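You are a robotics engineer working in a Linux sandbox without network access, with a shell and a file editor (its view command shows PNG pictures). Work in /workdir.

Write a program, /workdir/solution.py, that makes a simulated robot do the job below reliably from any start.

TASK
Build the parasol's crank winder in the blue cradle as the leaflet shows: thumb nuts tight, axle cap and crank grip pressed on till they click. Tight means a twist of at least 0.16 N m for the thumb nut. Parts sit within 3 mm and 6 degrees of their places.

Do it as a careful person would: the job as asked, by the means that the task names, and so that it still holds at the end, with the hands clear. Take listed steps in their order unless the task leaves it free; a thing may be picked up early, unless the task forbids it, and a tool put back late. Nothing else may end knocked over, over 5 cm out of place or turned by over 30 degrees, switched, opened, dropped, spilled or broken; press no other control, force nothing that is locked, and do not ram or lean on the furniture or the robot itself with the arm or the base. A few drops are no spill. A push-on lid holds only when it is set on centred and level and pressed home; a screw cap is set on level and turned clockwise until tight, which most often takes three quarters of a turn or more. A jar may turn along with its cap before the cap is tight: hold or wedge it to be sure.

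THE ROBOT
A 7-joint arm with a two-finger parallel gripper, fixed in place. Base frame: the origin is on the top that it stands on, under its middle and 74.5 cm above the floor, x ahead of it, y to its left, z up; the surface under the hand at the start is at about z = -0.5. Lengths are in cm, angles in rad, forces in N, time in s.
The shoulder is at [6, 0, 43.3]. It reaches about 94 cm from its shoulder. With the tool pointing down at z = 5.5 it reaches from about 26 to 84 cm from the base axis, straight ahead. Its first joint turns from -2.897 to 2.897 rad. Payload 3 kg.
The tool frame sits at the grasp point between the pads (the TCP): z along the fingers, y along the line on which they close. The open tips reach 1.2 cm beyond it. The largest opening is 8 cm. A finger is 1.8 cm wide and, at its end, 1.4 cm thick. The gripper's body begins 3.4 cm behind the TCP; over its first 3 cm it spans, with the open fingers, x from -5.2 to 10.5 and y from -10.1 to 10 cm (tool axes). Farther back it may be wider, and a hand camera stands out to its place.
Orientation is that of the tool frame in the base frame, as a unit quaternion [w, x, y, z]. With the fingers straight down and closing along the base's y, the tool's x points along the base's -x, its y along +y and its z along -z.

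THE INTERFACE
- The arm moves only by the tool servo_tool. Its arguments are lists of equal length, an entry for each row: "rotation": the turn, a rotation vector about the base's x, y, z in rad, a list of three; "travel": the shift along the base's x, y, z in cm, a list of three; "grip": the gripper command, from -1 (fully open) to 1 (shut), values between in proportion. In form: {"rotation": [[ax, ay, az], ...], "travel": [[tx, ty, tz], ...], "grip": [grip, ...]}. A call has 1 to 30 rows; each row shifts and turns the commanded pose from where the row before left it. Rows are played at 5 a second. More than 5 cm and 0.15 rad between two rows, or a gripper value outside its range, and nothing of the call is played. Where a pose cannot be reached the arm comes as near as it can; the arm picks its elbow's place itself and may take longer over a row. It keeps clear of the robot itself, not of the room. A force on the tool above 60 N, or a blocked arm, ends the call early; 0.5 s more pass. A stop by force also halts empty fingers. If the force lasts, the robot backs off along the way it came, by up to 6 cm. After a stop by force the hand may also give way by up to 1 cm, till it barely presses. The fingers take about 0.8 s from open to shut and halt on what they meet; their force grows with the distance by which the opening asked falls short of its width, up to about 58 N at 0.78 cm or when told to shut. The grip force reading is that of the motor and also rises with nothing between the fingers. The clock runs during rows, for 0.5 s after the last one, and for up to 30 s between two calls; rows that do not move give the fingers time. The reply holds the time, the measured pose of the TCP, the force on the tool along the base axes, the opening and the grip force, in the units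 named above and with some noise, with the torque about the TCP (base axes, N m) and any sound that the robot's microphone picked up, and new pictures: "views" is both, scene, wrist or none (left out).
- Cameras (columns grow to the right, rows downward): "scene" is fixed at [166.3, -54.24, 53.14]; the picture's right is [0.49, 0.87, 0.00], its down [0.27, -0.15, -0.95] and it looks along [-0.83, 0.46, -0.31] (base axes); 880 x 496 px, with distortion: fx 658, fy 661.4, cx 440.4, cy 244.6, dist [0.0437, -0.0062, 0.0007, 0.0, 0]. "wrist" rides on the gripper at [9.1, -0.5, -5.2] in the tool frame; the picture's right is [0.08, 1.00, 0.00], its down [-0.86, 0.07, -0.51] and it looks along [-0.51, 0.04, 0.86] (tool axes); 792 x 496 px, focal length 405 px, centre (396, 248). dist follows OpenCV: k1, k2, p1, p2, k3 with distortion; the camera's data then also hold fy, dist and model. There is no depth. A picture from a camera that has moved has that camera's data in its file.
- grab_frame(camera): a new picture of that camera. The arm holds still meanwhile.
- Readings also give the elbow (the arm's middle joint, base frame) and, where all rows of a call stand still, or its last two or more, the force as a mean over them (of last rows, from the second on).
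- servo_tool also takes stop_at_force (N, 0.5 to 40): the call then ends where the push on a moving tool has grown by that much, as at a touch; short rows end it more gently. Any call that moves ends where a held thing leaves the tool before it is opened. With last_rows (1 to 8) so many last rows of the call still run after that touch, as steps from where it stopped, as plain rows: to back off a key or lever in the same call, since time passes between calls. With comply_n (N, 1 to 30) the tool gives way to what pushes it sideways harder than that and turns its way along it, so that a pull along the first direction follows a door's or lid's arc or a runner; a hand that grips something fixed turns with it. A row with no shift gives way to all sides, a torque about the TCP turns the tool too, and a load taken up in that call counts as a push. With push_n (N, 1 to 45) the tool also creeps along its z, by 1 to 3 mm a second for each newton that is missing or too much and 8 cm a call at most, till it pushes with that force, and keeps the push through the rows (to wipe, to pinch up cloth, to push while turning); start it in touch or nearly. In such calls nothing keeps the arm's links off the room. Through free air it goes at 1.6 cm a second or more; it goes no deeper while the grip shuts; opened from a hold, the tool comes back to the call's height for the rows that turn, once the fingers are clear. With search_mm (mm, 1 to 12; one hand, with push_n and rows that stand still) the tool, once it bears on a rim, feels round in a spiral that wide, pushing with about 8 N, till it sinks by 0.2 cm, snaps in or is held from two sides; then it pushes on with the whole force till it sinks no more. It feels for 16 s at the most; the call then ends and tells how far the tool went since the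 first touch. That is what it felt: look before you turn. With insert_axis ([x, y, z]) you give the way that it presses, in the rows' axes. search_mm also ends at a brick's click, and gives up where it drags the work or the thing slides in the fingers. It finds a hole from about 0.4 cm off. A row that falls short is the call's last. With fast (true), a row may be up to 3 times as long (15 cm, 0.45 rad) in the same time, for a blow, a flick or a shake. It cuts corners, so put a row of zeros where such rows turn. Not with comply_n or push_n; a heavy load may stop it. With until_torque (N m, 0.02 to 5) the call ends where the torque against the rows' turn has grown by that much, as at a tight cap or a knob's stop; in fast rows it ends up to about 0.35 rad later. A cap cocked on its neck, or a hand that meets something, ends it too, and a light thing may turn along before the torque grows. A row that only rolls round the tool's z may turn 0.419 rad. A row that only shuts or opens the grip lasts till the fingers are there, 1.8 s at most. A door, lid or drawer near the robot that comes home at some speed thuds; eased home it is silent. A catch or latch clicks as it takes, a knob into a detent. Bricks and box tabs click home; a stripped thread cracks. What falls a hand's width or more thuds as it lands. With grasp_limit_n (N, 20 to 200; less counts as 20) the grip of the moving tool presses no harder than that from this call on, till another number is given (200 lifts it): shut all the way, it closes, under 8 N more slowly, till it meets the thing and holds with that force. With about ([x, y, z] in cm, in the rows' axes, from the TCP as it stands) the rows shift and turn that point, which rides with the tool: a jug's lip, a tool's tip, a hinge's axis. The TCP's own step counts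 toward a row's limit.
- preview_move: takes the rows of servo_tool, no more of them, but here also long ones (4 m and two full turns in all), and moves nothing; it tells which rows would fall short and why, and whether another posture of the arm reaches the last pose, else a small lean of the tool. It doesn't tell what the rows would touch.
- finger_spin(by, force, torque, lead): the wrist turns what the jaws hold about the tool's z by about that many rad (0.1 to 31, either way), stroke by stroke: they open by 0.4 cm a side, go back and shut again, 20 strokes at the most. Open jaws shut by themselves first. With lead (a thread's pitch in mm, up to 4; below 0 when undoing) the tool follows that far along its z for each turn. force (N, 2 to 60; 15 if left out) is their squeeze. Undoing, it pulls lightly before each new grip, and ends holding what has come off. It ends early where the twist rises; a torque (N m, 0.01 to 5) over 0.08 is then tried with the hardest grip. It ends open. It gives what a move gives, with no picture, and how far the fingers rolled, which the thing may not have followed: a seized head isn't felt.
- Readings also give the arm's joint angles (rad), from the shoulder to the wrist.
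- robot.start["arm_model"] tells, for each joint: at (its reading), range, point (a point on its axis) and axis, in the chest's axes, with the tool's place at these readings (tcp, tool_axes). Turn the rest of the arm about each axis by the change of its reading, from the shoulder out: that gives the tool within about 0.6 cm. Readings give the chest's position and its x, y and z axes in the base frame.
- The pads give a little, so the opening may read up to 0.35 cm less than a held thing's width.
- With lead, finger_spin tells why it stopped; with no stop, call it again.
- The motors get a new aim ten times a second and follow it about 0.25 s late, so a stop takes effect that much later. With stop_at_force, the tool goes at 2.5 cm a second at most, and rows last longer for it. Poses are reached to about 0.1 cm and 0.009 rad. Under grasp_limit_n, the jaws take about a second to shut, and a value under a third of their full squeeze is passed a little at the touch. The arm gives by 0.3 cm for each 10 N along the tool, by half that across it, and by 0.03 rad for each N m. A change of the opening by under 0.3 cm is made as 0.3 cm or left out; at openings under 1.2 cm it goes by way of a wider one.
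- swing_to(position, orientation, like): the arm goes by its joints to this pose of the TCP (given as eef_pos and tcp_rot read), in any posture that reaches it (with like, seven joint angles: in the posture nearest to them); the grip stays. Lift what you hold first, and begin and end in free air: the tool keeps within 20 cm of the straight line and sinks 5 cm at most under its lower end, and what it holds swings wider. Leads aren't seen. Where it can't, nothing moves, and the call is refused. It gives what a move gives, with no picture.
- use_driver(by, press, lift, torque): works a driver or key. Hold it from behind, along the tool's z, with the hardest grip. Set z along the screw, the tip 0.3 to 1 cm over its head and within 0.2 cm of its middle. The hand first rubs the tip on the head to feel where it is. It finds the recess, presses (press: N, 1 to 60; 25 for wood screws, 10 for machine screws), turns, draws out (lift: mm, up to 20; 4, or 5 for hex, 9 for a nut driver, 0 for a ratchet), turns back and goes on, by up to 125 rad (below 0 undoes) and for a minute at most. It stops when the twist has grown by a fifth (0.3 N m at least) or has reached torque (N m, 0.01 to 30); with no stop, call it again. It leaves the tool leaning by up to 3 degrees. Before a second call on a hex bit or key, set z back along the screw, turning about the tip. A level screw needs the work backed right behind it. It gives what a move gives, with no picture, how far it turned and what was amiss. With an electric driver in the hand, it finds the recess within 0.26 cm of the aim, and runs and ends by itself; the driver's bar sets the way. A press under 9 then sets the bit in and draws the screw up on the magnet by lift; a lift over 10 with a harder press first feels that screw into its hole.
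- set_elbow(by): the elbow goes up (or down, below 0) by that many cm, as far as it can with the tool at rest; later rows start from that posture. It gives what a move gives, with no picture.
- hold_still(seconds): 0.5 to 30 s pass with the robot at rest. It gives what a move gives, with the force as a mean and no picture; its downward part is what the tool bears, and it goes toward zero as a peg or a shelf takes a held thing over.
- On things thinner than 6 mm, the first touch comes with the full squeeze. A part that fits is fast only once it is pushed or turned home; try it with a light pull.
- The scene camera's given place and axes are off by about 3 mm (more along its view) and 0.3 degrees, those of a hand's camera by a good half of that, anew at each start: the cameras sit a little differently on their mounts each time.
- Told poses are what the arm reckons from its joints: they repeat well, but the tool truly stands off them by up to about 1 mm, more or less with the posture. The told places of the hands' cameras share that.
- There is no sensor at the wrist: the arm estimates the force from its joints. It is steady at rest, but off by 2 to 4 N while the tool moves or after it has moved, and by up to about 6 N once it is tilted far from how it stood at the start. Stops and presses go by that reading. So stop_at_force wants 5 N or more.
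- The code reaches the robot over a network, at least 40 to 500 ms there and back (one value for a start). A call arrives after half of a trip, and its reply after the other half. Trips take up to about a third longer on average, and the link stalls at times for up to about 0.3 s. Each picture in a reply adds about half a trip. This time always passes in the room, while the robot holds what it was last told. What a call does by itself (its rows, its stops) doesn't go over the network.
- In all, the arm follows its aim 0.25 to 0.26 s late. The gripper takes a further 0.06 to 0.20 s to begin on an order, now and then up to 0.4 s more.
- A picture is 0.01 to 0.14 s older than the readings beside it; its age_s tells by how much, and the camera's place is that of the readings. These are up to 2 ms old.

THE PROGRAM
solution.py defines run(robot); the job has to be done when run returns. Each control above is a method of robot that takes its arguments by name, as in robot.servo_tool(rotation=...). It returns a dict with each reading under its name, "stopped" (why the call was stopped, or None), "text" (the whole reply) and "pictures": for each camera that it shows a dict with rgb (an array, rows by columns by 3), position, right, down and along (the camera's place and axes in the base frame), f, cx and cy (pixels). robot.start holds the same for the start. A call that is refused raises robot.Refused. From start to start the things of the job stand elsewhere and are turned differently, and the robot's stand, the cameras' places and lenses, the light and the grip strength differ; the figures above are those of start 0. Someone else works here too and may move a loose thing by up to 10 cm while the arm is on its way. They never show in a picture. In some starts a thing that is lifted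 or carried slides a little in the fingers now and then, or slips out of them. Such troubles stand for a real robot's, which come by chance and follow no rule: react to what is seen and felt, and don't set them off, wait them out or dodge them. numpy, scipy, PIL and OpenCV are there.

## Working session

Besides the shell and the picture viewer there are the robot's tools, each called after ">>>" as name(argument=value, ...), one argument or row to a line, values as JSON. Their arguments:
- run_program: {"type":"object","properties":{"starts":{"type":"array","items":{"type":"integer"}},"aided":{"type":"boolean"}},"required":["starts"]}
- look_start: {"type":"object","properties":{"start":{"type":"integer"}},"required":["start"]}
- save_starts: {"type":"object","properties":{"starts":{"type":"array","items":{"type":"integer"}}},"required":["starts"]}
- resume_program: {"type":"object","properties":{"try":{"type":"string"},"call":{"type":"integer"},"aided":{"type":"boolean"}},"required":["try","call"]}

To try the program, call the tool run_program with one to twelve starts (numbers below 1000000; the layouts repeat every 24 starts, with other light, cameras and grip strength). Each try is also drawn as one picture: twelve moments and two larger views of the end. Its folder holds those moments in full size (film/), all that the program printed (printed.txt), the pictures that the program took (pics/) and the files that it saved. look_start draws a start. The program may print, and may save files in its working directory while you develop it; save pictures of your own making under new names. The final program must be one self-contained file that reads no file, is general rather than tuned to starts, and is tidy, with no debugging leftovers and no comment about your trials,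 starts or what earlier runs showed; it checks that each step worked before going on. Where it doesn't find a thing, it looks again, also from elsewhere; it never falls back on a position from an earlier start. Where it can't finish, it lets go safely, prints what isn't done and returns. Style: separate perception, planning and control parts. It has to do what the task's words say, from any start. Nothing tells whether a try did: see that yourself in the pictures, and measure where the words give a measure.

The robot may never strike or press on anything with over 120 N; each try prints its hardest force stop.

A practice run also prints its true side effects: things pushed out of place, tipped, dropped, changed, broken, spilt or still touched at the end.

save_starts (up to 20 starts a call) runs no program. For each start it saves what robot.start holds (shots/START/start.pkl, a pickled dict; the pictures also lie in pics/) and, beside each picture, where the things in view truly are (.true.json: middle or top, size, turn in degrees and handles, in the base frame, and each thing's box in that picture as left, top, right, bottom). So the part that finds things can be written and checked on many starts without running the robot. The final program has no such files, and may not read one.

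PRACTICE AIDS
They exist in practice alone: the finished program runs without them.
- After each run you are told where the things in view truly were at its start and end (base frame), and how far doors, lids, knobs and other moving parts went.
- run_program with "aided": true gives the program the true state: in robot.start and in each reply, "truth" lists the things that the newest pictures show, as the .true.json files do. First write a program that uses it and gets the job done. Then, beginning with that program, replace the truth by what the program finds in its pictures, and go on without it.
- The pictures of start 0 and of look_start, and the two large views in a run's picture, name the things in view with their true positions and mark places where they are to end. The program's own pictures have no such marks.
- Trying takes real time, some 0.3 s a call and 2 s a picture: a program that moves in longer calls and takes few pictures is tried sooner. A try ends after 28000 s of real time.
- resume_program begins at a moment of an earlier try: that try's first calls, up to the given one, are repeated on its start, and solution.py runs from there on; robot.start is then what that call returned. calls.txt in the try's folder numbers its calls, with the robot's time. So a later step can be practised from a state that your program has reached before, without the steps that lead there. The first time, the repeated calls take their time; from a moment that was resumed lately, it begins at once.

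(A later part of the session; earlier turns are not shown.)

```bash
cd /workdir && ls && wc -l src/*.py && cat dev/build.py
```

```text
dev
pics
runs
shots
solution.py
src
start0
view
   280 src/a_geometry.py
   105 src/b_parts.py
   287 src/c_fit.py
   241 src/d_find.py
   266 src/e_plan.py
   210 src/f_grasp.py
   171 src/g_control.py
   227 src/h_job.py
   308 src/i_build.py
  2095 total
import glob,sys
parts=[open(f).read().rstrip('\n') for f in sorted(glob.glob('/workdir/src/*.py'))]
s='\n\n\n'.join(parts)+'\n'
for f in sys.argv[1:]:
    if '=' in f: s+='\n'+f+'\n'
    elif ':' in f: s+='\nBASE='+f.split(':')[1]+'\nSTATE='+open('/workdir/runs/%s/state_%s.txt'%tuple(f.split(':'))).read()+'\n'
    else: s+='\n\n'+open(f'/workdir/dev/{f}.py').read()
compile(s,'solution.py','exec')
open('/workdir/solution.py','w').write(s)
```

```bash
cd /workdir && cat src/i_build.py
```

```text
# ======================================================================================
# The job: building
# ======================================================================================

NUT_PITCH = 0.1
NUT_TORQUE_WANTED, NUT_TORQUE_LEAST = 0.22, 0.18
SWING_ALLOWED = 2.5 * DEG
TRIES = 14


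class Builder(Scout):
    """Fits the parts one by one, checks each, and tries again where something went wrong."""

    def __init__(self, robot):
        super().__init__(robot)
        self.bad_grasps = []  # tool poses at which taking a part has failed

    def seat(self, step):
        """Where the step's part is to stand: straight below the top of its guide."""
        host = self.scene.fixed(step.host)
        return Pose.at(*host(step.seat + step.entry * UP), host.pose.yaw).shifted(-step.entry * host.scale * UP)

    def sits(self, step, body, short=0.0):
        """Whether a part is on its guide, and no more than `short` above its seat."""
        off, folds = self.seat(step).inv @ body.pose, body.shape.folds
        turn = wrap(off.yaw, 2 * np.pi / folds) if folds else 0
        play = 3 * DEG if body.shape in (SPOOL, RATCHET) else 0
        return (np.hypot(*off.t[:2]) < 0.25 and -0.4 < off.t[2] < short * body.scale + 0.27
                and body.tilt < (5.5 + 8 * short) * DEG and abs(turn) < 4 * DEG + play)

    def choose(self, body, options):
        """The first grasp and goal that the robot's own check finds in reach, or None."""
        kinematics = self.planner.kinematics

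        def in_reach(tool):
            return self.arm.reaches(kinematics.blend([kinematics.unroll(self.arm.aim), kinematics.unroll(tool)]))

        def untried(tool):
            return all(np.linalg.norm(tool.step_to(bad)) > 0.4 for bad in self.bad_grasps)

        options = ((grasp, goal) for grasp, goal in options if untried(body.pose @ grasp.hold))
        for grasp, goal in itertools.islice(options, 20):
            if not in_reach(body.pose @ grasp.hold):
                self.bad_grasps.append(body.pose @ grasp.hold)
            elif in_reach(goal @ grasp.hold):
                return grasp, goal
        return None

    def take(self, body, grasp, views):
        """Looks once more from right above the part, then shuts the fingers on it."""
        arm, scene = self.arm, self.scene
        arm.width = grasp.opening
        self.bad_grasps.append(body.pose @ grasp.hold)
        self.travel(hover_over(body.pose @ grasp.hold, body))
        view = arm.look()
        self.notice_moves(view)
        if self.last_seen is not None:
            self.bad_grasps.pop()
            raise Trouble("something has moved")
        body = scene.replace(body, Fit(body, [view, view, *views], LYING, scene.around(body)).body)
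        tool = body.pose @ grasp.hold
        arm.move([tool @ Pose.at(z=-0.4)], gently=True)
        arm.settle(tool @ Pose.at(z=-0.4), within=0.07, tries=2)
        arm.feel(tool, 7)
        opening = arm.set_width(0)
        note("closed", opening, "want", grasp.width, pp(tool.inv @ arm.pose))
        if not grasp.width - 0.5 < opening < grasp.width + 0.25:
            arm.set_width(grasp.opening)
            arm.move([hover_over(tool, body)], gently=True)
            raise Trouble("the fingers did not get a proper hold")
        self.bad_grasps.pop()
        scene.loose.remove(body)
        scene.mirages = [body] if body.shape is AXLE else []
        arm.clicked = False
        arm.held = body.moved_to(grasp.hold.inv.shifted(arm.pose.inv(tool.t) * (1, 0, 1)))

    def release(self):
        """Opens the fingers and draws them back; gives the part."""
        arm, body = self.arm, self.arm.load[0]
        self.scene.loose.append(body)
        arm.held = None
        arm.set_width(arm.opening + 0.9)
        arm.follow([hover_over(arm.aim, body)], stride=1.0)
        return body

    def ways_aside(self, step, body, grasps):
        return self.planner.settings_down(step, body, self.seat(step), grasps, np.array(self.places), self.relief([body]))

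    def put_down(self, tool):
        self.travel(tool.shifted(1.3 * UP))
        self.arm.feel(tool.shifted(-0.3 * UP), 8)
        note("down", (self.arm.pose.t - tool.t).round(2))
        self.release()

    def empty_hand(self, step):
        """After a mishap: sets down what is still held, or remembers where it was lost."""
        arm = self.arm
        if arm.held and arm.set_width(0) < arm.EMPTY:
            self.last_seen, arm.held = arm.pose.t, None
        if arm.held:
            grasp = Grasp(arm.held.pose.inv, arm.opening, 0, 0)
            _, goal = next(self.ways_aside(step, arm.load[0], [grasp]), (None, None))
            if not goal:
                raise Trouble("there is no place to set it down")
            self.put_down(goal @ grasp.hold)

    def line_up(self, step, turn):
        """Brings the held part just over its guide, by a picture of both; gives the tool's pose at the seat."""
        arm, entry = self.arm, step.entry * self.scene.scale

        def seated():
            return self.seat(step) @ Pose.at(yaw=turn) @ arm.held.pose.inv

        for _ in range(3):
            self.travel(seated().shifted(UP * (entry + 1.2)))
            view, expected = arm.look(), seated()
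            fit = measure_held(arm.load[0], view, self.scene.built)
            note("held", fit.support, fit.count, pp(arm.pose.inv @ fit.body.pose @ arm.held.pose.inv))
            arm.held, view.blockers[1] = fit.body.moved_to(arm.pose.inv @ fit.body.pose), fit.body
            self.refresh(step.host, [view])
            if np.linalg.norm(expected.step_to(seated()), axis=1) @ (1, 3) < 0.5:
                arm.settle(seated().shifted(UP * (entry + 0.3)))
                return seated()
        raise Trouble("it keeps shifting in the fingers")

    def insert(self, step, goal):
        """Lowers the held part along its guide as far as it goes by a light push."""
        arm, scale = self.arm, self.scene.scale
        turn = goal.yaw - self.seat(step).yaw
        for twist in np.array([0, 0, 15, -15, 30] if step.shape in (SPOOL, RATCHET, CRANK) else [0, 0]) * DEG:
            tool = self.line_up(step, turn + twist)
            drop = self.planner.drop(step, tool, self.relief(), arm.opening)
            bottom, enough = tool.shifted(UP * (drop or -0.5)), tool.t[2] + drop + step.short * scale + 0.28
            arm.feel(bottom, 10)
            note("lowered", (arm.pose.t - tool.t).round(2), "drop", drop, arm.clicked)
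            if arm.pose.t[2] > enough:
                if step.host is not CRANK or arm.pose.t[2] > tool.t[2] + step.entry * scale - 0.4:
                    arm.feel_for_hole()
                note("searched", (arm.pose.t - tool.t).round(2))
                arm.feel(Pose(tool.R, [*arm.aim.t[:2], bottom.t[2]]), 25)
                note("pushed", (arm.pose.t - tool.t).round(2), arm.clicked)
            if arm.pose.t[2] <= enough:
                if twist:
                    axle = self.seat(step).t
                    arm.move([arm.aim.turned(-UP * angle, axle) for angle in (twist + np.sign(twist) * 5 * DEG, twist)])
                return
        raise Trouble("it does not go on")

    def screw(self, step, nut):
        """Runs a nut down its stud and tightens it."""
        arm, kinematics, seat = self.arm, self.planner.kinematics, self.seat(step)
        arm.width, pitch, gap = 2.2 * nut.scale + 0.75, NUT_PITCH * nut.scale, max(nut.pose.t[2] - seat.t[2], 0)
        poses = [kinematics.roll_up([*kinematics.polar(seat.t), seat.t[2] + 1.45, kinematics.mid_turn - k * arm.ROLL, 0, 0])
                 for k in np.arange(-5.5, 6)]
        clear = self.planner.assess(poses, self.relief([nut]), hand_points(arm.width))[1] > 0
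        stroke = max(np.split(np.flatnonzero(clear), np.flatnonzero(np.diff(np.flatnonzero(clear)) > 1) + 1), key=len)
        if len(stroke) < 8:
            raise Trouble("there is no room to turn it")
        start, advance = poses[stroke[0]].shifted(UP * gap), pitch * (len(stroke) - 1) * arm.ROLL / (2 * np.pi)
        self.travel(hover_over(start, nut))
        arm.move([start], gently=True)
        arm.settle(start, within=0.05, tries=2)
        twirls = int(min(gap, step.short * nut.scale) / advance) + 1
        for _ in range(twirls):
            arm.twirl(len(stroke) - 1, gap / twirls)
        note("twirled", gap, len(stroke))
        nut, borne = self.scene.replace(nut, nut.moved_to(seat)), [0.0]
        while len(borne) < 12 and max(borne) < NUT_TORQUE_WANTED:
            borne.append(arm.tighten(NUT_TORQUE_WANTED))
        arm.follow([hover_over(arm.aim, nut)], stride=1.0)
        if max(borne) < NUT_TORQUE_LEAST:
            raise Trouble("it has not come tight")
        return nut

    def press(self, step, body):
        """Presses a part home with the fingertips."""
        arm, top = self.arm, self.seat(step).t + UP * (body.shape.high[2] * body.scale + 1.2)
        tools = [Pose(pointing_down(yaw * DEG), top) for yaw in range(0, 360, 15)]
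        tool = min(tools, key=lambda tool: self.planner.rate([tool], self.relief([body]), 1.7)
                   + 0.05 * np.linalg.norm(arm.aim.step_to(tool)[1]))
        self.travel(tool.shifted(UP * (step.entry + 0.7)))
        arm.set_width(1.7 * body.scale if body.shape is BUSH else 0)
        arm.settle(tool.shifted(UP * (step.entry + 0.3)), within=0.06, tries=2)
        arm.feel(tool, 6)
        arm.push_down()
        note("press", (arm.pose.t - tool.t).round(2), arm.clicked or body.shape is BUSH)
        arm.follow([tool.shifted(UP * (step.entry + 0.5))], stride=1.0)

    def on_guide(self, step, body, views):
        """The best fit of a part at any height on its guide."""
        guesses = [body.moved_to(self.seat(step).shifted(UP * z)) for z in np.arange(0, step.entry + 0.2, 0.2)]
        return pin_down(guesses, views, 0.3, self.scene.around(body), leeway(height=0.3, tilt=0.03))

    def seek(self):
        """Looks for what is missing, and first whether the part whose turn it is has ended up on its guide."""
        step = STEPS[len(self.scene.built)]
        body = Body(step.shape, self.seat(step), self.scene.scale)
        if step.shape in self.missing() and (self.last_seen is None or flat_distance(self.last_seen, body.middle) < 8):
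            views = self.look_closely(body)
            fit = views and self.on_guide(step, body, views)
            note("guide", fit and (fit.score, fit.support, pp(body.pose.inv @ fit.body.pose)))
            if fit and fit.support > 0.45 and fit.score > 0.33:
                self.scene.loose.append(fit.body)
        super().seek()

    def check(self, step, body):
        """Looks at a fitted part from two sides, and counts it as built if it sits."""
        scene, views = self.scene, self.look_closely(body)
        if not views:
            raise Trouble("it can't be seen from close by")
        self.refresh(step.host, views)
        if step.shape is CAP:
            self.refresh(CRANK, views)
        seat, fit = self.seat(step), self.on_guide(step, body, views)
        home = Fit(body.moved_to(seat), views, leeway(shift=0.05, height=0.05, turn=0.02), scene.around(body))
        note("check", home.score, home.support, pp(seat.inv @ home.body.pose), "free", fit.score, pp(seat.inv @ fit.body.pose))
        if fit.support < home.support + 0.05 or fit.score < 0.2:
            fit = home
        body = scene.replace(body, fit.body)
        if fit.support < 0.36 or fit.score < 0.2 or not self.sits(step, body):
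            raise Trouble("it does not sit in its place")
        scene.loose.remove(body)
        scene.built.append(body if body.shape is CRANK else body.moved_to(Pose.at(*body.pose.t, body.pose.yaw)))

    def straighten_crank(self):
        """Gives whether the crank lies along the case; if not, turns it back by its grip."""
        arm, scene = self.arm, self.scene
        crank, grip = scene.fixed(CRANK), scene.fixed(GRIP)
        swing = wrap(crank.pose.yaw - scene.fixed(CASE).pose.yaw)
        note("swing", swing / DEG)
        grasps = self.planner.grasps(grip, self.relief([grip]), STEPS[-1].pinches[0].on(grip))
        if abs(swing) < SWING_ALLOWED or not grasps:
            return abs(swing) < SWING_ALLOWED
        tool, arm.width = grip.pose @ grasps[0].hold, grasps[0].opening
        self.travel(hover_over(tool, grip))
        arm.move([tool], gently=True)
        arm.set_width(0)
        arm.follow([tool.turned(-swing * UP, about=crank.pose.t)], stride=0.2)
        arm.set_width(FULL_OPENING)
        arm.follow([hover_over(arm.aim, grip)], stride=1.0)
        scene.replace(grip, grip.moved_to(grip.pose.turned(-swing * UP, about=crank.pose.t)))
        self.refresh(CRANK, self.look_around(crank.middle, 16, 2))
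        return False

    def attempt(self, step):
        """Fits a part if it can be taken straight to its seat, else makes it easier to take; gives whether it is on."""
        self.empty_hand(step)
        if self.arm.twisted:
            self.withdraw()
        body, views = self.locate(step.shape)
        if not self.sits(step, body, step.short):
            relief = self.relief([body])
            direct = self.choose(body, self.planner.fittings(step, body, self.seat(step), relief))
            plan = direct or self.choose(body, self.ways_aside(step, body, self.planner.grasps(body, relief)))
            if not plan:
                self.scene.loose.sort(key=lambda other: other is not body)  # so that its twin is tried next
                raise Trouble("the fingers can't get at it")
            grasp, goal = plan
            note("direct" if direct else "aside", pp(grasp.hold), "tilt", angle_between((body.pose @ grasp.hold).axis, -UP) / DEG, pp(goal))
            self.take(body, grasp, views)
            if not direct:
                self.put_down(goal @ grasp.hold)
                return False
            self.insert(step, goal)
            if step.shape in (BUSH, CAP):
                self.arm.feel(self.arm.aim.shifted(-2 * UP), 16)
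            body = self.release()
        if step.shape is NUT:
            body = self.screw(step, body)
        elif step.short and not self.arm.clicked:
            self.press(step, body)
        self.check(step, body)
        return True

    def persist(self, name, attempt, *arguments):
        """Repeats an attempt until it tells that it is done."""
        for _ in range(TRIES):
            note("=====", name, self.places and dump(self))
            try:
                if attempt(*arguments):
                    return
            except (Trouble, self.arm.robot.Refused) as trouble:
                print(f"{name}: {trouble}")
        raise Trouble(f"gave up on the {name}")

    def build(self):
        self.persist("survey", self.survey)
        for step in STEPS[len(self.scene.built):]:
            self.arm.clicked = False
            self.persist(step.name, self.attempt, step)
        self.persist("crank's turn", self.straighten_crank)

    def leave(self):
        """Sets down whatever is still held, and draws the hand back."""
        if self.arm.held:
            self.empty_hand(STEPS[len(self.scene.built)])
        return self.withdraw()


def run(robot):
    builder = Builder(robot)
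    try:
        builder.build()
        print("The winder is built.")
    except Trouble as trouble:
        print(f"Stopped: {trouble}. Not fitted:", [step.name for step in STEPS[len(builder.scene.built):]])
    with contextlib.suppress(Trouble):
        builder.persist("withdrawal", builder.leave)
```

```bash
cd /workdir && cat src/g_control.py src/h_job.py
```

```text
# ======================================================================================
# Control
# ======================================================================================


class Arm:
    """Drives the tool through poses and keeps its latest readings."""

    STILL = np.zeros(3), np.zeros(3)
    ROLL = 0.4  # the turn of one row that only rolls the tool
    EMPTY = 0.25  # shut fingers that hold something are open by more than this

    def __init__(self, robot):
        self.robot = robot
        self.mount = Mount()
        self.held = None  # the body in the fingers, in the tool frame
        self.clicked = False
        self._read(robot.start)
        self.aim = self.pose
        self.width = self.opening
        self.camera = self.pose.inv @ self.look().told

    def _read(self, reply):
        w, x, y, z = reply["tcp_rot"]
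        self.pose = Pose(Rotation.from_quat([x, y, z, w]).as_matrix(), reply["eef_pos"])
        self.opening, self.joints = reply["opening"], np.array(reply["joint angles"])
        self.torque = reply["wrist_torque"][2]
        self.clicked |= any(sound in str(reply.get("heard")) for sound in ("snap", "click"))
        return reply

    @property
    def twisted(self):
        """Whether the elbow has drifted to one side, or the wrist has turned over."""
        return abs(self.joints[2]) > 0.5 or abs(self.joints[4]) > 1.6

    @property
    def load(self):
        """What the fingers hold, in the base frame, as a list."""
        return [self.held.moved_to(self.pose @ self.held.pose)] if self.held else []

    @property
    def hull(self):
        """Points all over the hand and what it holds, in the tool frame."""
        load = [self.held(self.held.shape.bulk), self.held(self.held.shape.edges[::3, 0])] if self.held else []
        return np.concatenate([hand_points(max(self.opening, self.width)), *load])

    def _subdivide(self, poses, stride):
        """The way from the commanded pose through these poses, in steps that fit into one row each."""
        steps = []
        for a, b in zip([self.aim, *poses], poses):
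            shift, turn = a.step_to(b)
            count = int(max(np.linalg.norm(shift) / stride, np.linalg.norm(turn) / 0.145)) + 1
            steps += [a.shifted(shift * k / count).turned(turn * k / count) for k in range(1, count + 1)]
        return steps

    def _rows(self, poses):
        return [a.step_to(b) for a, b in zip([self.aim, *poses], poses)]

    def _arguments(self, rows, widths=None):
        widths = np.full(len(rows), self.width) if widths is None else np.array(widths)
        return dict(travel=[shift.tolist() for shift, _ in rows], rotation=[turn.tolist() for _, turn in rows],
                    grip=np.clip(1 - 2 * widths / FULL_OPENING, -1, 1).tolist())

    def reaches(self, poses):
        """Whether the robot's own check finds all of these poses in reach, one after the other."""
        rows = self._rows(poses[::-1][::len(poses) // 30 + 1][::-1])
        return "would fall short" not in self.robot.preview_move(**self._arguments(rows))["text"]

    def follow(self, poses, stride=4.5, **options):
        """Moves through the poses, by at most `stride` in each row; gives why it was stopped, or None."""
        stopped = None
        while poses and not stopped:
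            poses = self._subdivide(poses, stride)
            leg, poses = poses[:30], poses[30:]
            reply = self._read(self.robot.servo_tool(**self._arguments(self._rows(leg)), **options))
            stopped, fell_short = reply["stopped"], "out of reach" in reply["text"]
            self.aim = self.pose if stopped or fell_short else leg[-1]
            if fell_short and np.linalg.norm(self.pose.step_to(leg[-1]), axis=1) @ (1, 10) > 0.7:
                stopped = stopped or "out of reach"
        if self.held and ("left the tool" in str(stopped) or self.opening < self.EMPTY):
            raise Trouble("it slipped out of the fingers")
        return stopped

    def move(self, poses, gently=False):
        """Moves through poses where nothing should be in the way; `gently` is slow, and stops at a touch."""
        stopped = self.follow(poses, 0.5, stop_at_force=14) if gently else self.follow(poses)
        if stopped:
            raise Trouble(f"a move ended early ({stopped.split(';')[0]})")

    def feel(self, pose, force):
        """Creeps toward a pose until the tool is there or is pushed back with this force, then eases off."""
        self.follow([pose], 0.2, stop_at_force=force)
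        if np.linalg.norm(self.aim.t - self.pose.t) > 0.3:
            self.follow([self.pose])

    def feel_for_hole(self):
        self.follow([self.aim] * 2, push_n=10, search_mm=3, insert_axis=[0, 0, -1])
        self.aim = self.pose

    def push_down(self):
        """Pushes harder and harder, till something clicks or the tool sinks no more."""
        for force, stride in [(15, 0.2), (28, 0.2), (40, 0.2)] + [(40, 0.35)] * 5:
            height = self.pose.t[2]
            self.follow([self.aim.shifted(-4 * UP)], stride, stop_at_force=force)
            note("push", force, height - self.pose.t[2], self.clicked)
            if self.clicked or (stride > 0.2 and self.pose.t[2] > height - 0.03):
                break

    def settle(self, pose, within=0.03, tries=4):
        """Nudges the tool until its measured pose is the one asked."""
        if np.linalg.norm(self.aim.step_to(pose)) > 0.01:
            self.follow([pose])
        for _ in range(tries):
            shift, turn = self.pose.step_to(pose)
            if np.linalg.norm(shift * (1, 1, 0.5)) < within and np.linalg.norm(turn) < 0.006:
                break
            self.follow([self.aim.shifted(0.6 * shift).turned(0.6 * turn)])
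        self.aim = pose

    def raise_elbow(self):
        self._read(self.robot.set_elbow(by=30))

    def untwist(self, bearing, roll):
        """Swings the arm into the posture with upper arm and forearm in one upright plane; needs free air."""
        _, pitch, twist, elbow, wrist, bend, _ = self.joints
        like = np.array([bearing, pitch * np.cos(twist), 0, elbow, 0, bend * np.cos(wrist), roll]).tolist()
        x, y, z, w = Rotation.from_matrix(self.aim.R).as_quat().tolist()
        with contextlib.suppress(self.robot.Refused):
            self._read(self.robot.swing_to(position=self.aim.t.tolist(), orientation=[w, x, y, z], like=like))
            self.aim = self.pose

    def set_width(self, width):
        """Opens or shuts the fingers, with their full force; gives the opening."""
        self.width = min(width, FULL_OPENING)
        self._read(self.robot.servo_tool(**self._arguments([self.STILL]), grasp_limit_n=200))
        return self.opening

    def twirl(self, rolls, advance):
        """One quick clockwise stroke on a free-running nut, with a grip so light that it slips when the nut seats."""
        forth, back = ([(np.zeros(3), self.aim.axis * self.ROLL * way)] * rolls for way in (1, -1))
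        rows = [self.STILL, (self.aim.axis * advance, np.zeros(3)), *forth, self.STILL, *back]
        widths = [0] * (rolls + 2) + [self.width] * (rolls + 1)
        stopped = self._read(self.robot.servo_tool(**self._arguments(rows, widths), grasp_limit_n=20))["stopped"]
        self.aim = self.pose if stopped else self.aim @ Pose.at(z=advance)
        if stopped:
            raise Trouble(f"a stroke was {stopped}")

    def tighten(self, torque):
        """One slow clockwise stroke with the hardest grip, till a nut resists with about this torque.

        Gives the torque that the nut then bears at rest: what the reading loses as the fingers let go.
        """
        start, width = self.aim, self.width
        self.set_width(0)
        self.follow([start @ Pose.at(yaw=angle) for angle in np.linspace(0.1, 2.8, 28)], until_torque=torque)
        self.follow([self.aim @ Pose.at(yaw=0.06)] * 3)
        loaded = self.torque
        self.set_width(width)
        borne = loaded - self.torque
        note("tighten", (start.inv @ self.pose).yaw, borne)
        self.move([start])
        return borne

    def look(self):
        """A wrist picture."""
        picture = self.robot.grab_frame(camera="wrist")["pictures"]["wrist"]
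        return View(picture, self.mount, self.pose, [Body(jaws(round(self.opening, 1)), self.pose), *self.load])

    def look_from_afar(self):
        """A picture of the fixed camera."""
        return View(self.robot.grab_frame(camera="scene")["pictures"]["scene"], Mount())
# ======================================================================================
# The job: looking about
# ======================================================================================

SEARCH_ORDER = (HOOD, CASE, BLOCK, BUSH, CAP, PAWL, SPOOL, GRIP, NUT, RATCHET, CRANK, AXLE)


class Scout:
    """Moves the hand about the table without touching anything, and keeps the scene up to date."""

    def __init__(self, robot):
        self.arm, self.planner, self.scene = Arm(robot), GraspPlanner(robot.start), Scene()
        self.places = []  # there is table between these points
        self.last_seen = None  # where a thing was that has since gone missing
        self._relief = None, None

    def relief(self, but=()):
        bodies = self.scene.bodies(but)
        if self._relief[0] != bodies:
            self._relief = bodies, Relief(self.scene.table, bodies)
        return self._relief[1]

    def go(self, goal):
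        """Takes the tool to a pose by a clear route, slowly where that is tight; gives whether there was one."""
        arm, planner, relief, hull = self.arm, self.planner, self.relief(), self.arm.hull
        low = planner.low_routes(arm.aim, goal, relief, hull, arm.held(arm.held.shape.bulk)) if arm.held else ()
        for route in itertools.chain(itertools.islice(low, 3), itertools.islice(planner.routes(arm.aim, goal, relief, hull), 10)):
            if arm.reaches(route):
                tight = relief.clearance(np.array([pose(hull) for pose in [arm.aim, *route]])) < 1
                for gently, leg in itertools.groupby(zip(tight[:-1] | tight[1:], route), key=lambda pair: pair[0]):
                    arm.move([pose for _, pose in leg], gently)
                self.keep_posture()
                return True
        return False

    def keep_posture(self):
        """Keeps the elbow up, as the routes are planned for, where there is room to do so."""
        arm, hand = self.arm, self.arm.pose(self.arm.hull)
        if arm.twisted and self.relief().clearance(hand - 3 * UP) > 0:
            arm.raise_elbow()
            if arm.twisted and self.relief().clearance(hand + 8 * cone(-UP, 50 * DEG)[:, None]).min() > 0:
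                bearing, _, _, turn = self.planner.kinematics.unroll(arm.aim)[:4]
                arm.untwist(bearing, np.pi - turn)

    def travel(self, goal):
        if not (self.go(goal) or (self.withdraw() and self.go(goal))):
            raise Trouble("no clear route was found")

    def withdraw(self):
        """Lifts the hand well clear of everything; gives whether it got there."""
        kinematics = self.planner.kinematics
        bearing = kinematics.polar(self.arm.aim.t)[0]
        return any(self.go(kinematics.roll_up([bearing, radius, self.scene.table + height, np.pi, 0, 0]))
                   for height in (30, 18) for radius in (40, 32, 50))

    def look_at(self, point, distance, avoid=(), side=None, **wishes):
        """A wrist picture of a point, or None if there is no place to take it from."""
        arm = self.arm
        side = np.arctan2(arm.aim.R[1, 0], arm.aim.R[0, 0]) if side is None else side
        poses = self.planner.viewpoints(point, distance, arm.camera, self.relief(), arm.hull, side, avoid, **wishes)
        return arm.look() if any(self.go(pose) for pose in itertools.islice(poses, 8)) else None

    def look_around(self, point, distance, count, views=(), **wishes):
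        """Adds pictures of a point from other sides to those given, until there are `count`."""
        views = list(views)
        for _ in range(count - len(views)):
            view = self.look_at(point, distance, [view.pose.t for view in views], **wishes)
            views += [view] if view else []
        return views

    def look_closely(self, body):
        """Pictures of a thing from two sides, with the fingers wide open."""
        self.arm.width = FULL_OPENING
        return self.look_around(body.middle, 12 + 1.2 * body.radius, 2, lowest=6)

    def overview(self):
        """Finds the cradle and the leaflet from high above; gives the pictures taken."""
        arm, scene, kinematics = self.arm, self.scene, self.planner.kinematics
        afar = arm.look_from_afar()
        hints = [kinematics.polar(pose.t) for pose, _, _ in blue_patches(afar, scene.table + PLATE_TOP)]
        for bearing in [b for b, radius in hints if 25 < radius < 80] + [0, 0.9, -0.9, 1.8, -1.8]:
            poses = [kinematics.roll_up([bearing + 0.3 * k, 36, 42, np.pi + 0.25 * k, 0, 0]) for k in (-1, 0, 1)]
            views = [arm.look() for pose in poses if self.go(pose)]
            if views:
                seat_camera(views, sideways=True)
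                cradle = find_cradle(views, scene.table)
                leaflet = cradle and find_leaflet([*views, afar], cradle)
                if leaflet:
                    scene.cradle, scene.leaflet = cradle, leaflet
                    return views
        raise Trouble("the cradle and the leaflet were not found")

    def circle_cradle(self):
        """Looks at the cradle from close by and from all round; gives the pictures."""
        scene = self.scene
        bearing = self.planner.kinematics.polar(scene.cradle.middle)[0]
        views = [self.look_at(scene.cradle.middle, distance, side=bearing + side * DEG, lowest=14, slant=slant * DEG)
                 for side, distance, slant in ((90, 22, 35), (135, 30, 15), (180, 22, 35), (270, 22, 35), (360, 22, 35))]
        views = [view for view in views if view]
        scene.cradle = find_cradle(views, TABLE_GUESS) or scene.cradle
        scene.leaflet = refine_leaflet(scene.leaflet, views)
        return views

    def measure_cradle(self, views):
        """Fixes the cradle's exact place, with its y axis toward the leaflet, and the camera's seat."""
        scene = self.scene
        cradle = calibrate(scene.cradle, views)
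        note("cradle", 1.0, cradle.pose.t, cradle.scale, pp(self.arm.mount.error))
        flipped = cradle.pose.R[:, 0] @ scene.leaflet.pose.R[:, 0] < 0
        scene.cradle = cradle.moved_to(cradle.pose @ Pose.at(yaw=np.pi * flipped))
        scene.leaflet = refine_leaflet(scene.leaflet, views)

    def possible(self, points):
        """Which points a part could lie at: on the table, at whose back the leaflet stands, and in reach."""
        leaflet = self.scene.leaflet
        radius = np.linalg.norm((points - self.planner.kinematics.shoulder)[..., :2], axis=-1)
        across, depth, _ = np.moveaxis(leaflet.pose.inv(points), -1, 0)
        on_table = (depth < 15) & (depth > -58) & (np.abs(across) < 60)
        off_leaflet = (depth < -1) | (np.abs(across) > LEAFLET.high[0] * leaflet.scale + 1)
        off_platform = ((points < Relief.PLATFORM.low) | (points > Relief.PLATFORM.high))[..., :2].any(-1)
        return (radius < 92) & on_table & off_leaflet & off_platform

    def scan(self, centre, reach, sample):
        """Pictures that between them show the table round a point; `sample` is any wrist picture."""
        marks = np.arange(-reach, reach + 1, 3.0)
        points = np.array([(centre[0] + x, centre[1] + y, self.scene.table) for x in marks for y in marks
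                           if np.hypot(x, y) <= reach])
        points = points[self.possible(points) & (self.relief().clearance(points[:, None] + 2.5 * UP) > 0)]
        poses = self.planner.tour(points, sample, self.relief(), self.arm.hull, self.arm.aim)
        return [self.arm.look() for pose in poses if self.go(pose)]

    def missing(self):
        """The shapes of which fewer are known than the job has."""
        wanted = [BLOCK] + [step.shape for step in STEPS]
        known = [body.shape for body in self.scene.bodies() + self.arm.load]
        return [shape for shape in SEARCH_ORDER for _ in range(wanted.count(shape) - known.count(shape))]

    def search(self, views, centre, reach, kind=Search):
        """Adds the missing things that these views show; gives whether all are known now."""
        scene = self.scene
        search = kind(views, scene, centre, reach, self.possible)
        for shape in self.missing():
            stands = [Body(AXLE, block.pose.shifted(UP * 0.4 * block.scale), block.scale)
                      for block in scene.loose if block.shape is BLOCK and shape is AXLE]
            fit = None if any(map(scene.admits, stands)) else search.find(shape)
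            note("search", kind.__name__, nm(shape), fit and (fit.score, pp(fit.body.pose)) or len(stands) or None)
            scene.loose += [fit.body] if fit else filter(scene.admits, stands)
        return not self.missing()

    def survey(self):
        """Finds the cradle and all the parts round it."""
        views = self.overview()
        views += self.circle_cradle()
        centre = self.scene.cradle.middle
        views += self.scan(centre, 50, views[0])
        self.measure_cradle(views)
        if not self.search(views, centre, 60):
            self.search(views + self.scan(centre, 70, views[0]), centre, 80)
        self.places = self.scene.table_outline()
        return True

    def seek(self):
        """Looks for what is missing: round the place where it was last seen, then farther and farther off."""
        centre = self.scene.cradle.middle
        near, self.last_seen = centre if self.last_seen is None else np.r_[self.last_seen[:2], centre[2]], None
        if not self.missing():
            return
        self.arm.width = FULL_OPENING
        views = self.look_around(near, 27, 3, lowest=14)
        if views and (self.search(views, near, 25) or self.search(views, near, 14, FallenSearch)):
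            return
        views += [self.arm.look()]
        views += self.scan(near, 30, views[-1])
        if self.search(views, near, 40) or self.search(self.look_around(centre, 22, 4, lowest=12), centre, 14, FallenSearch):
            return
        if not self.search(views + self.scan(centre, 70, views[-1]), centre, 80):
            self.scene.mirages = []

    def forget(self, body):
        note("forget", nm(body.shape))
        self.scene.loose.remove(body)
        self.last_seen = body.middle

    def notice_moves(self, view):
        """Forgets the loose things that a picture should show but doesn't."""
        for body in list(self.scene.loose):
            others = self.scene.around(body)
            shown = view.shows(body(body.shape.bulk), [*others, *view.blockers]).mean()
            if (shown > 0.8 and view.pixel_size(body.middle) < 0.09 and paint_share(body, [view], others) < 0.1
                    and Fit(body, [view], LYING, others).support < 0.35):
                self.forget(body)

    def locate(self, shape):
        """A loose part, measured from close by, and the pictures that show it."""
        scene = self.scene
        if self.last_seen is not None or all(body.shape is not shape for body in scene.loose):
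            self.seek()
        body = next((body for body in reversed(scene.loose) if body.shape is shape), None)
        if not body:
            raise Trouble("it was not found")
        views = self.look_closely(body)
        fit = views and measure(body, views, scene.around(body))
        note("measure", *(fit and (fit.score, fit.support, "moved", (fit.body.middle - body.middle).round(2), "tilt", fit.body.tilt / DEG, "low", fit.body.lowest - scene.table)))
        if not fit or fit.score < 0.33:
            self.forget(body)
            scene.mirages.append(body)
            raise Trouble("it is not where it was seen")
        body = scene.replace(body, fit.body)
        for view in views:
            self.notice_moves(view)
        if self.last_seen is not None:
            raise Trouble("something near it has moved")
        return body, views

    def refresh(self, shape, views):
        """Measures a part of the winder, or the cradle, anew."""
        body = self.scene.fixed(shape)
        play = dict(turn=0.02 * len(views), tilt=0.02) if shape is CRANK else dict(turn=0.005)
        freedom = leeway(shift=0.04 * len(views), height=0.02 * len(views), **play)
        options = dict(others=self.scene.around(body), tolerances=(4, 3, 2, 1.2, 0.8, 0.6))
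        fit = Fit(body, views, freedom, **options)
        if shape is CRANK and (len(views) > 1 or fit.support < 0.35):
            swung = [body.moved_to(body.pose.turned(UP * turn * DEG)) for turn in range(-15, 16, 3)]
            fit = best_fit(swung, views, freedom, **options)
        note("  host", nm(shape), fit.support, fit.count, pp(body.pose.inv @ fit.body.pose))
        if fit.support > 0.35:
            self.scene.replace(body, fit.body)
```

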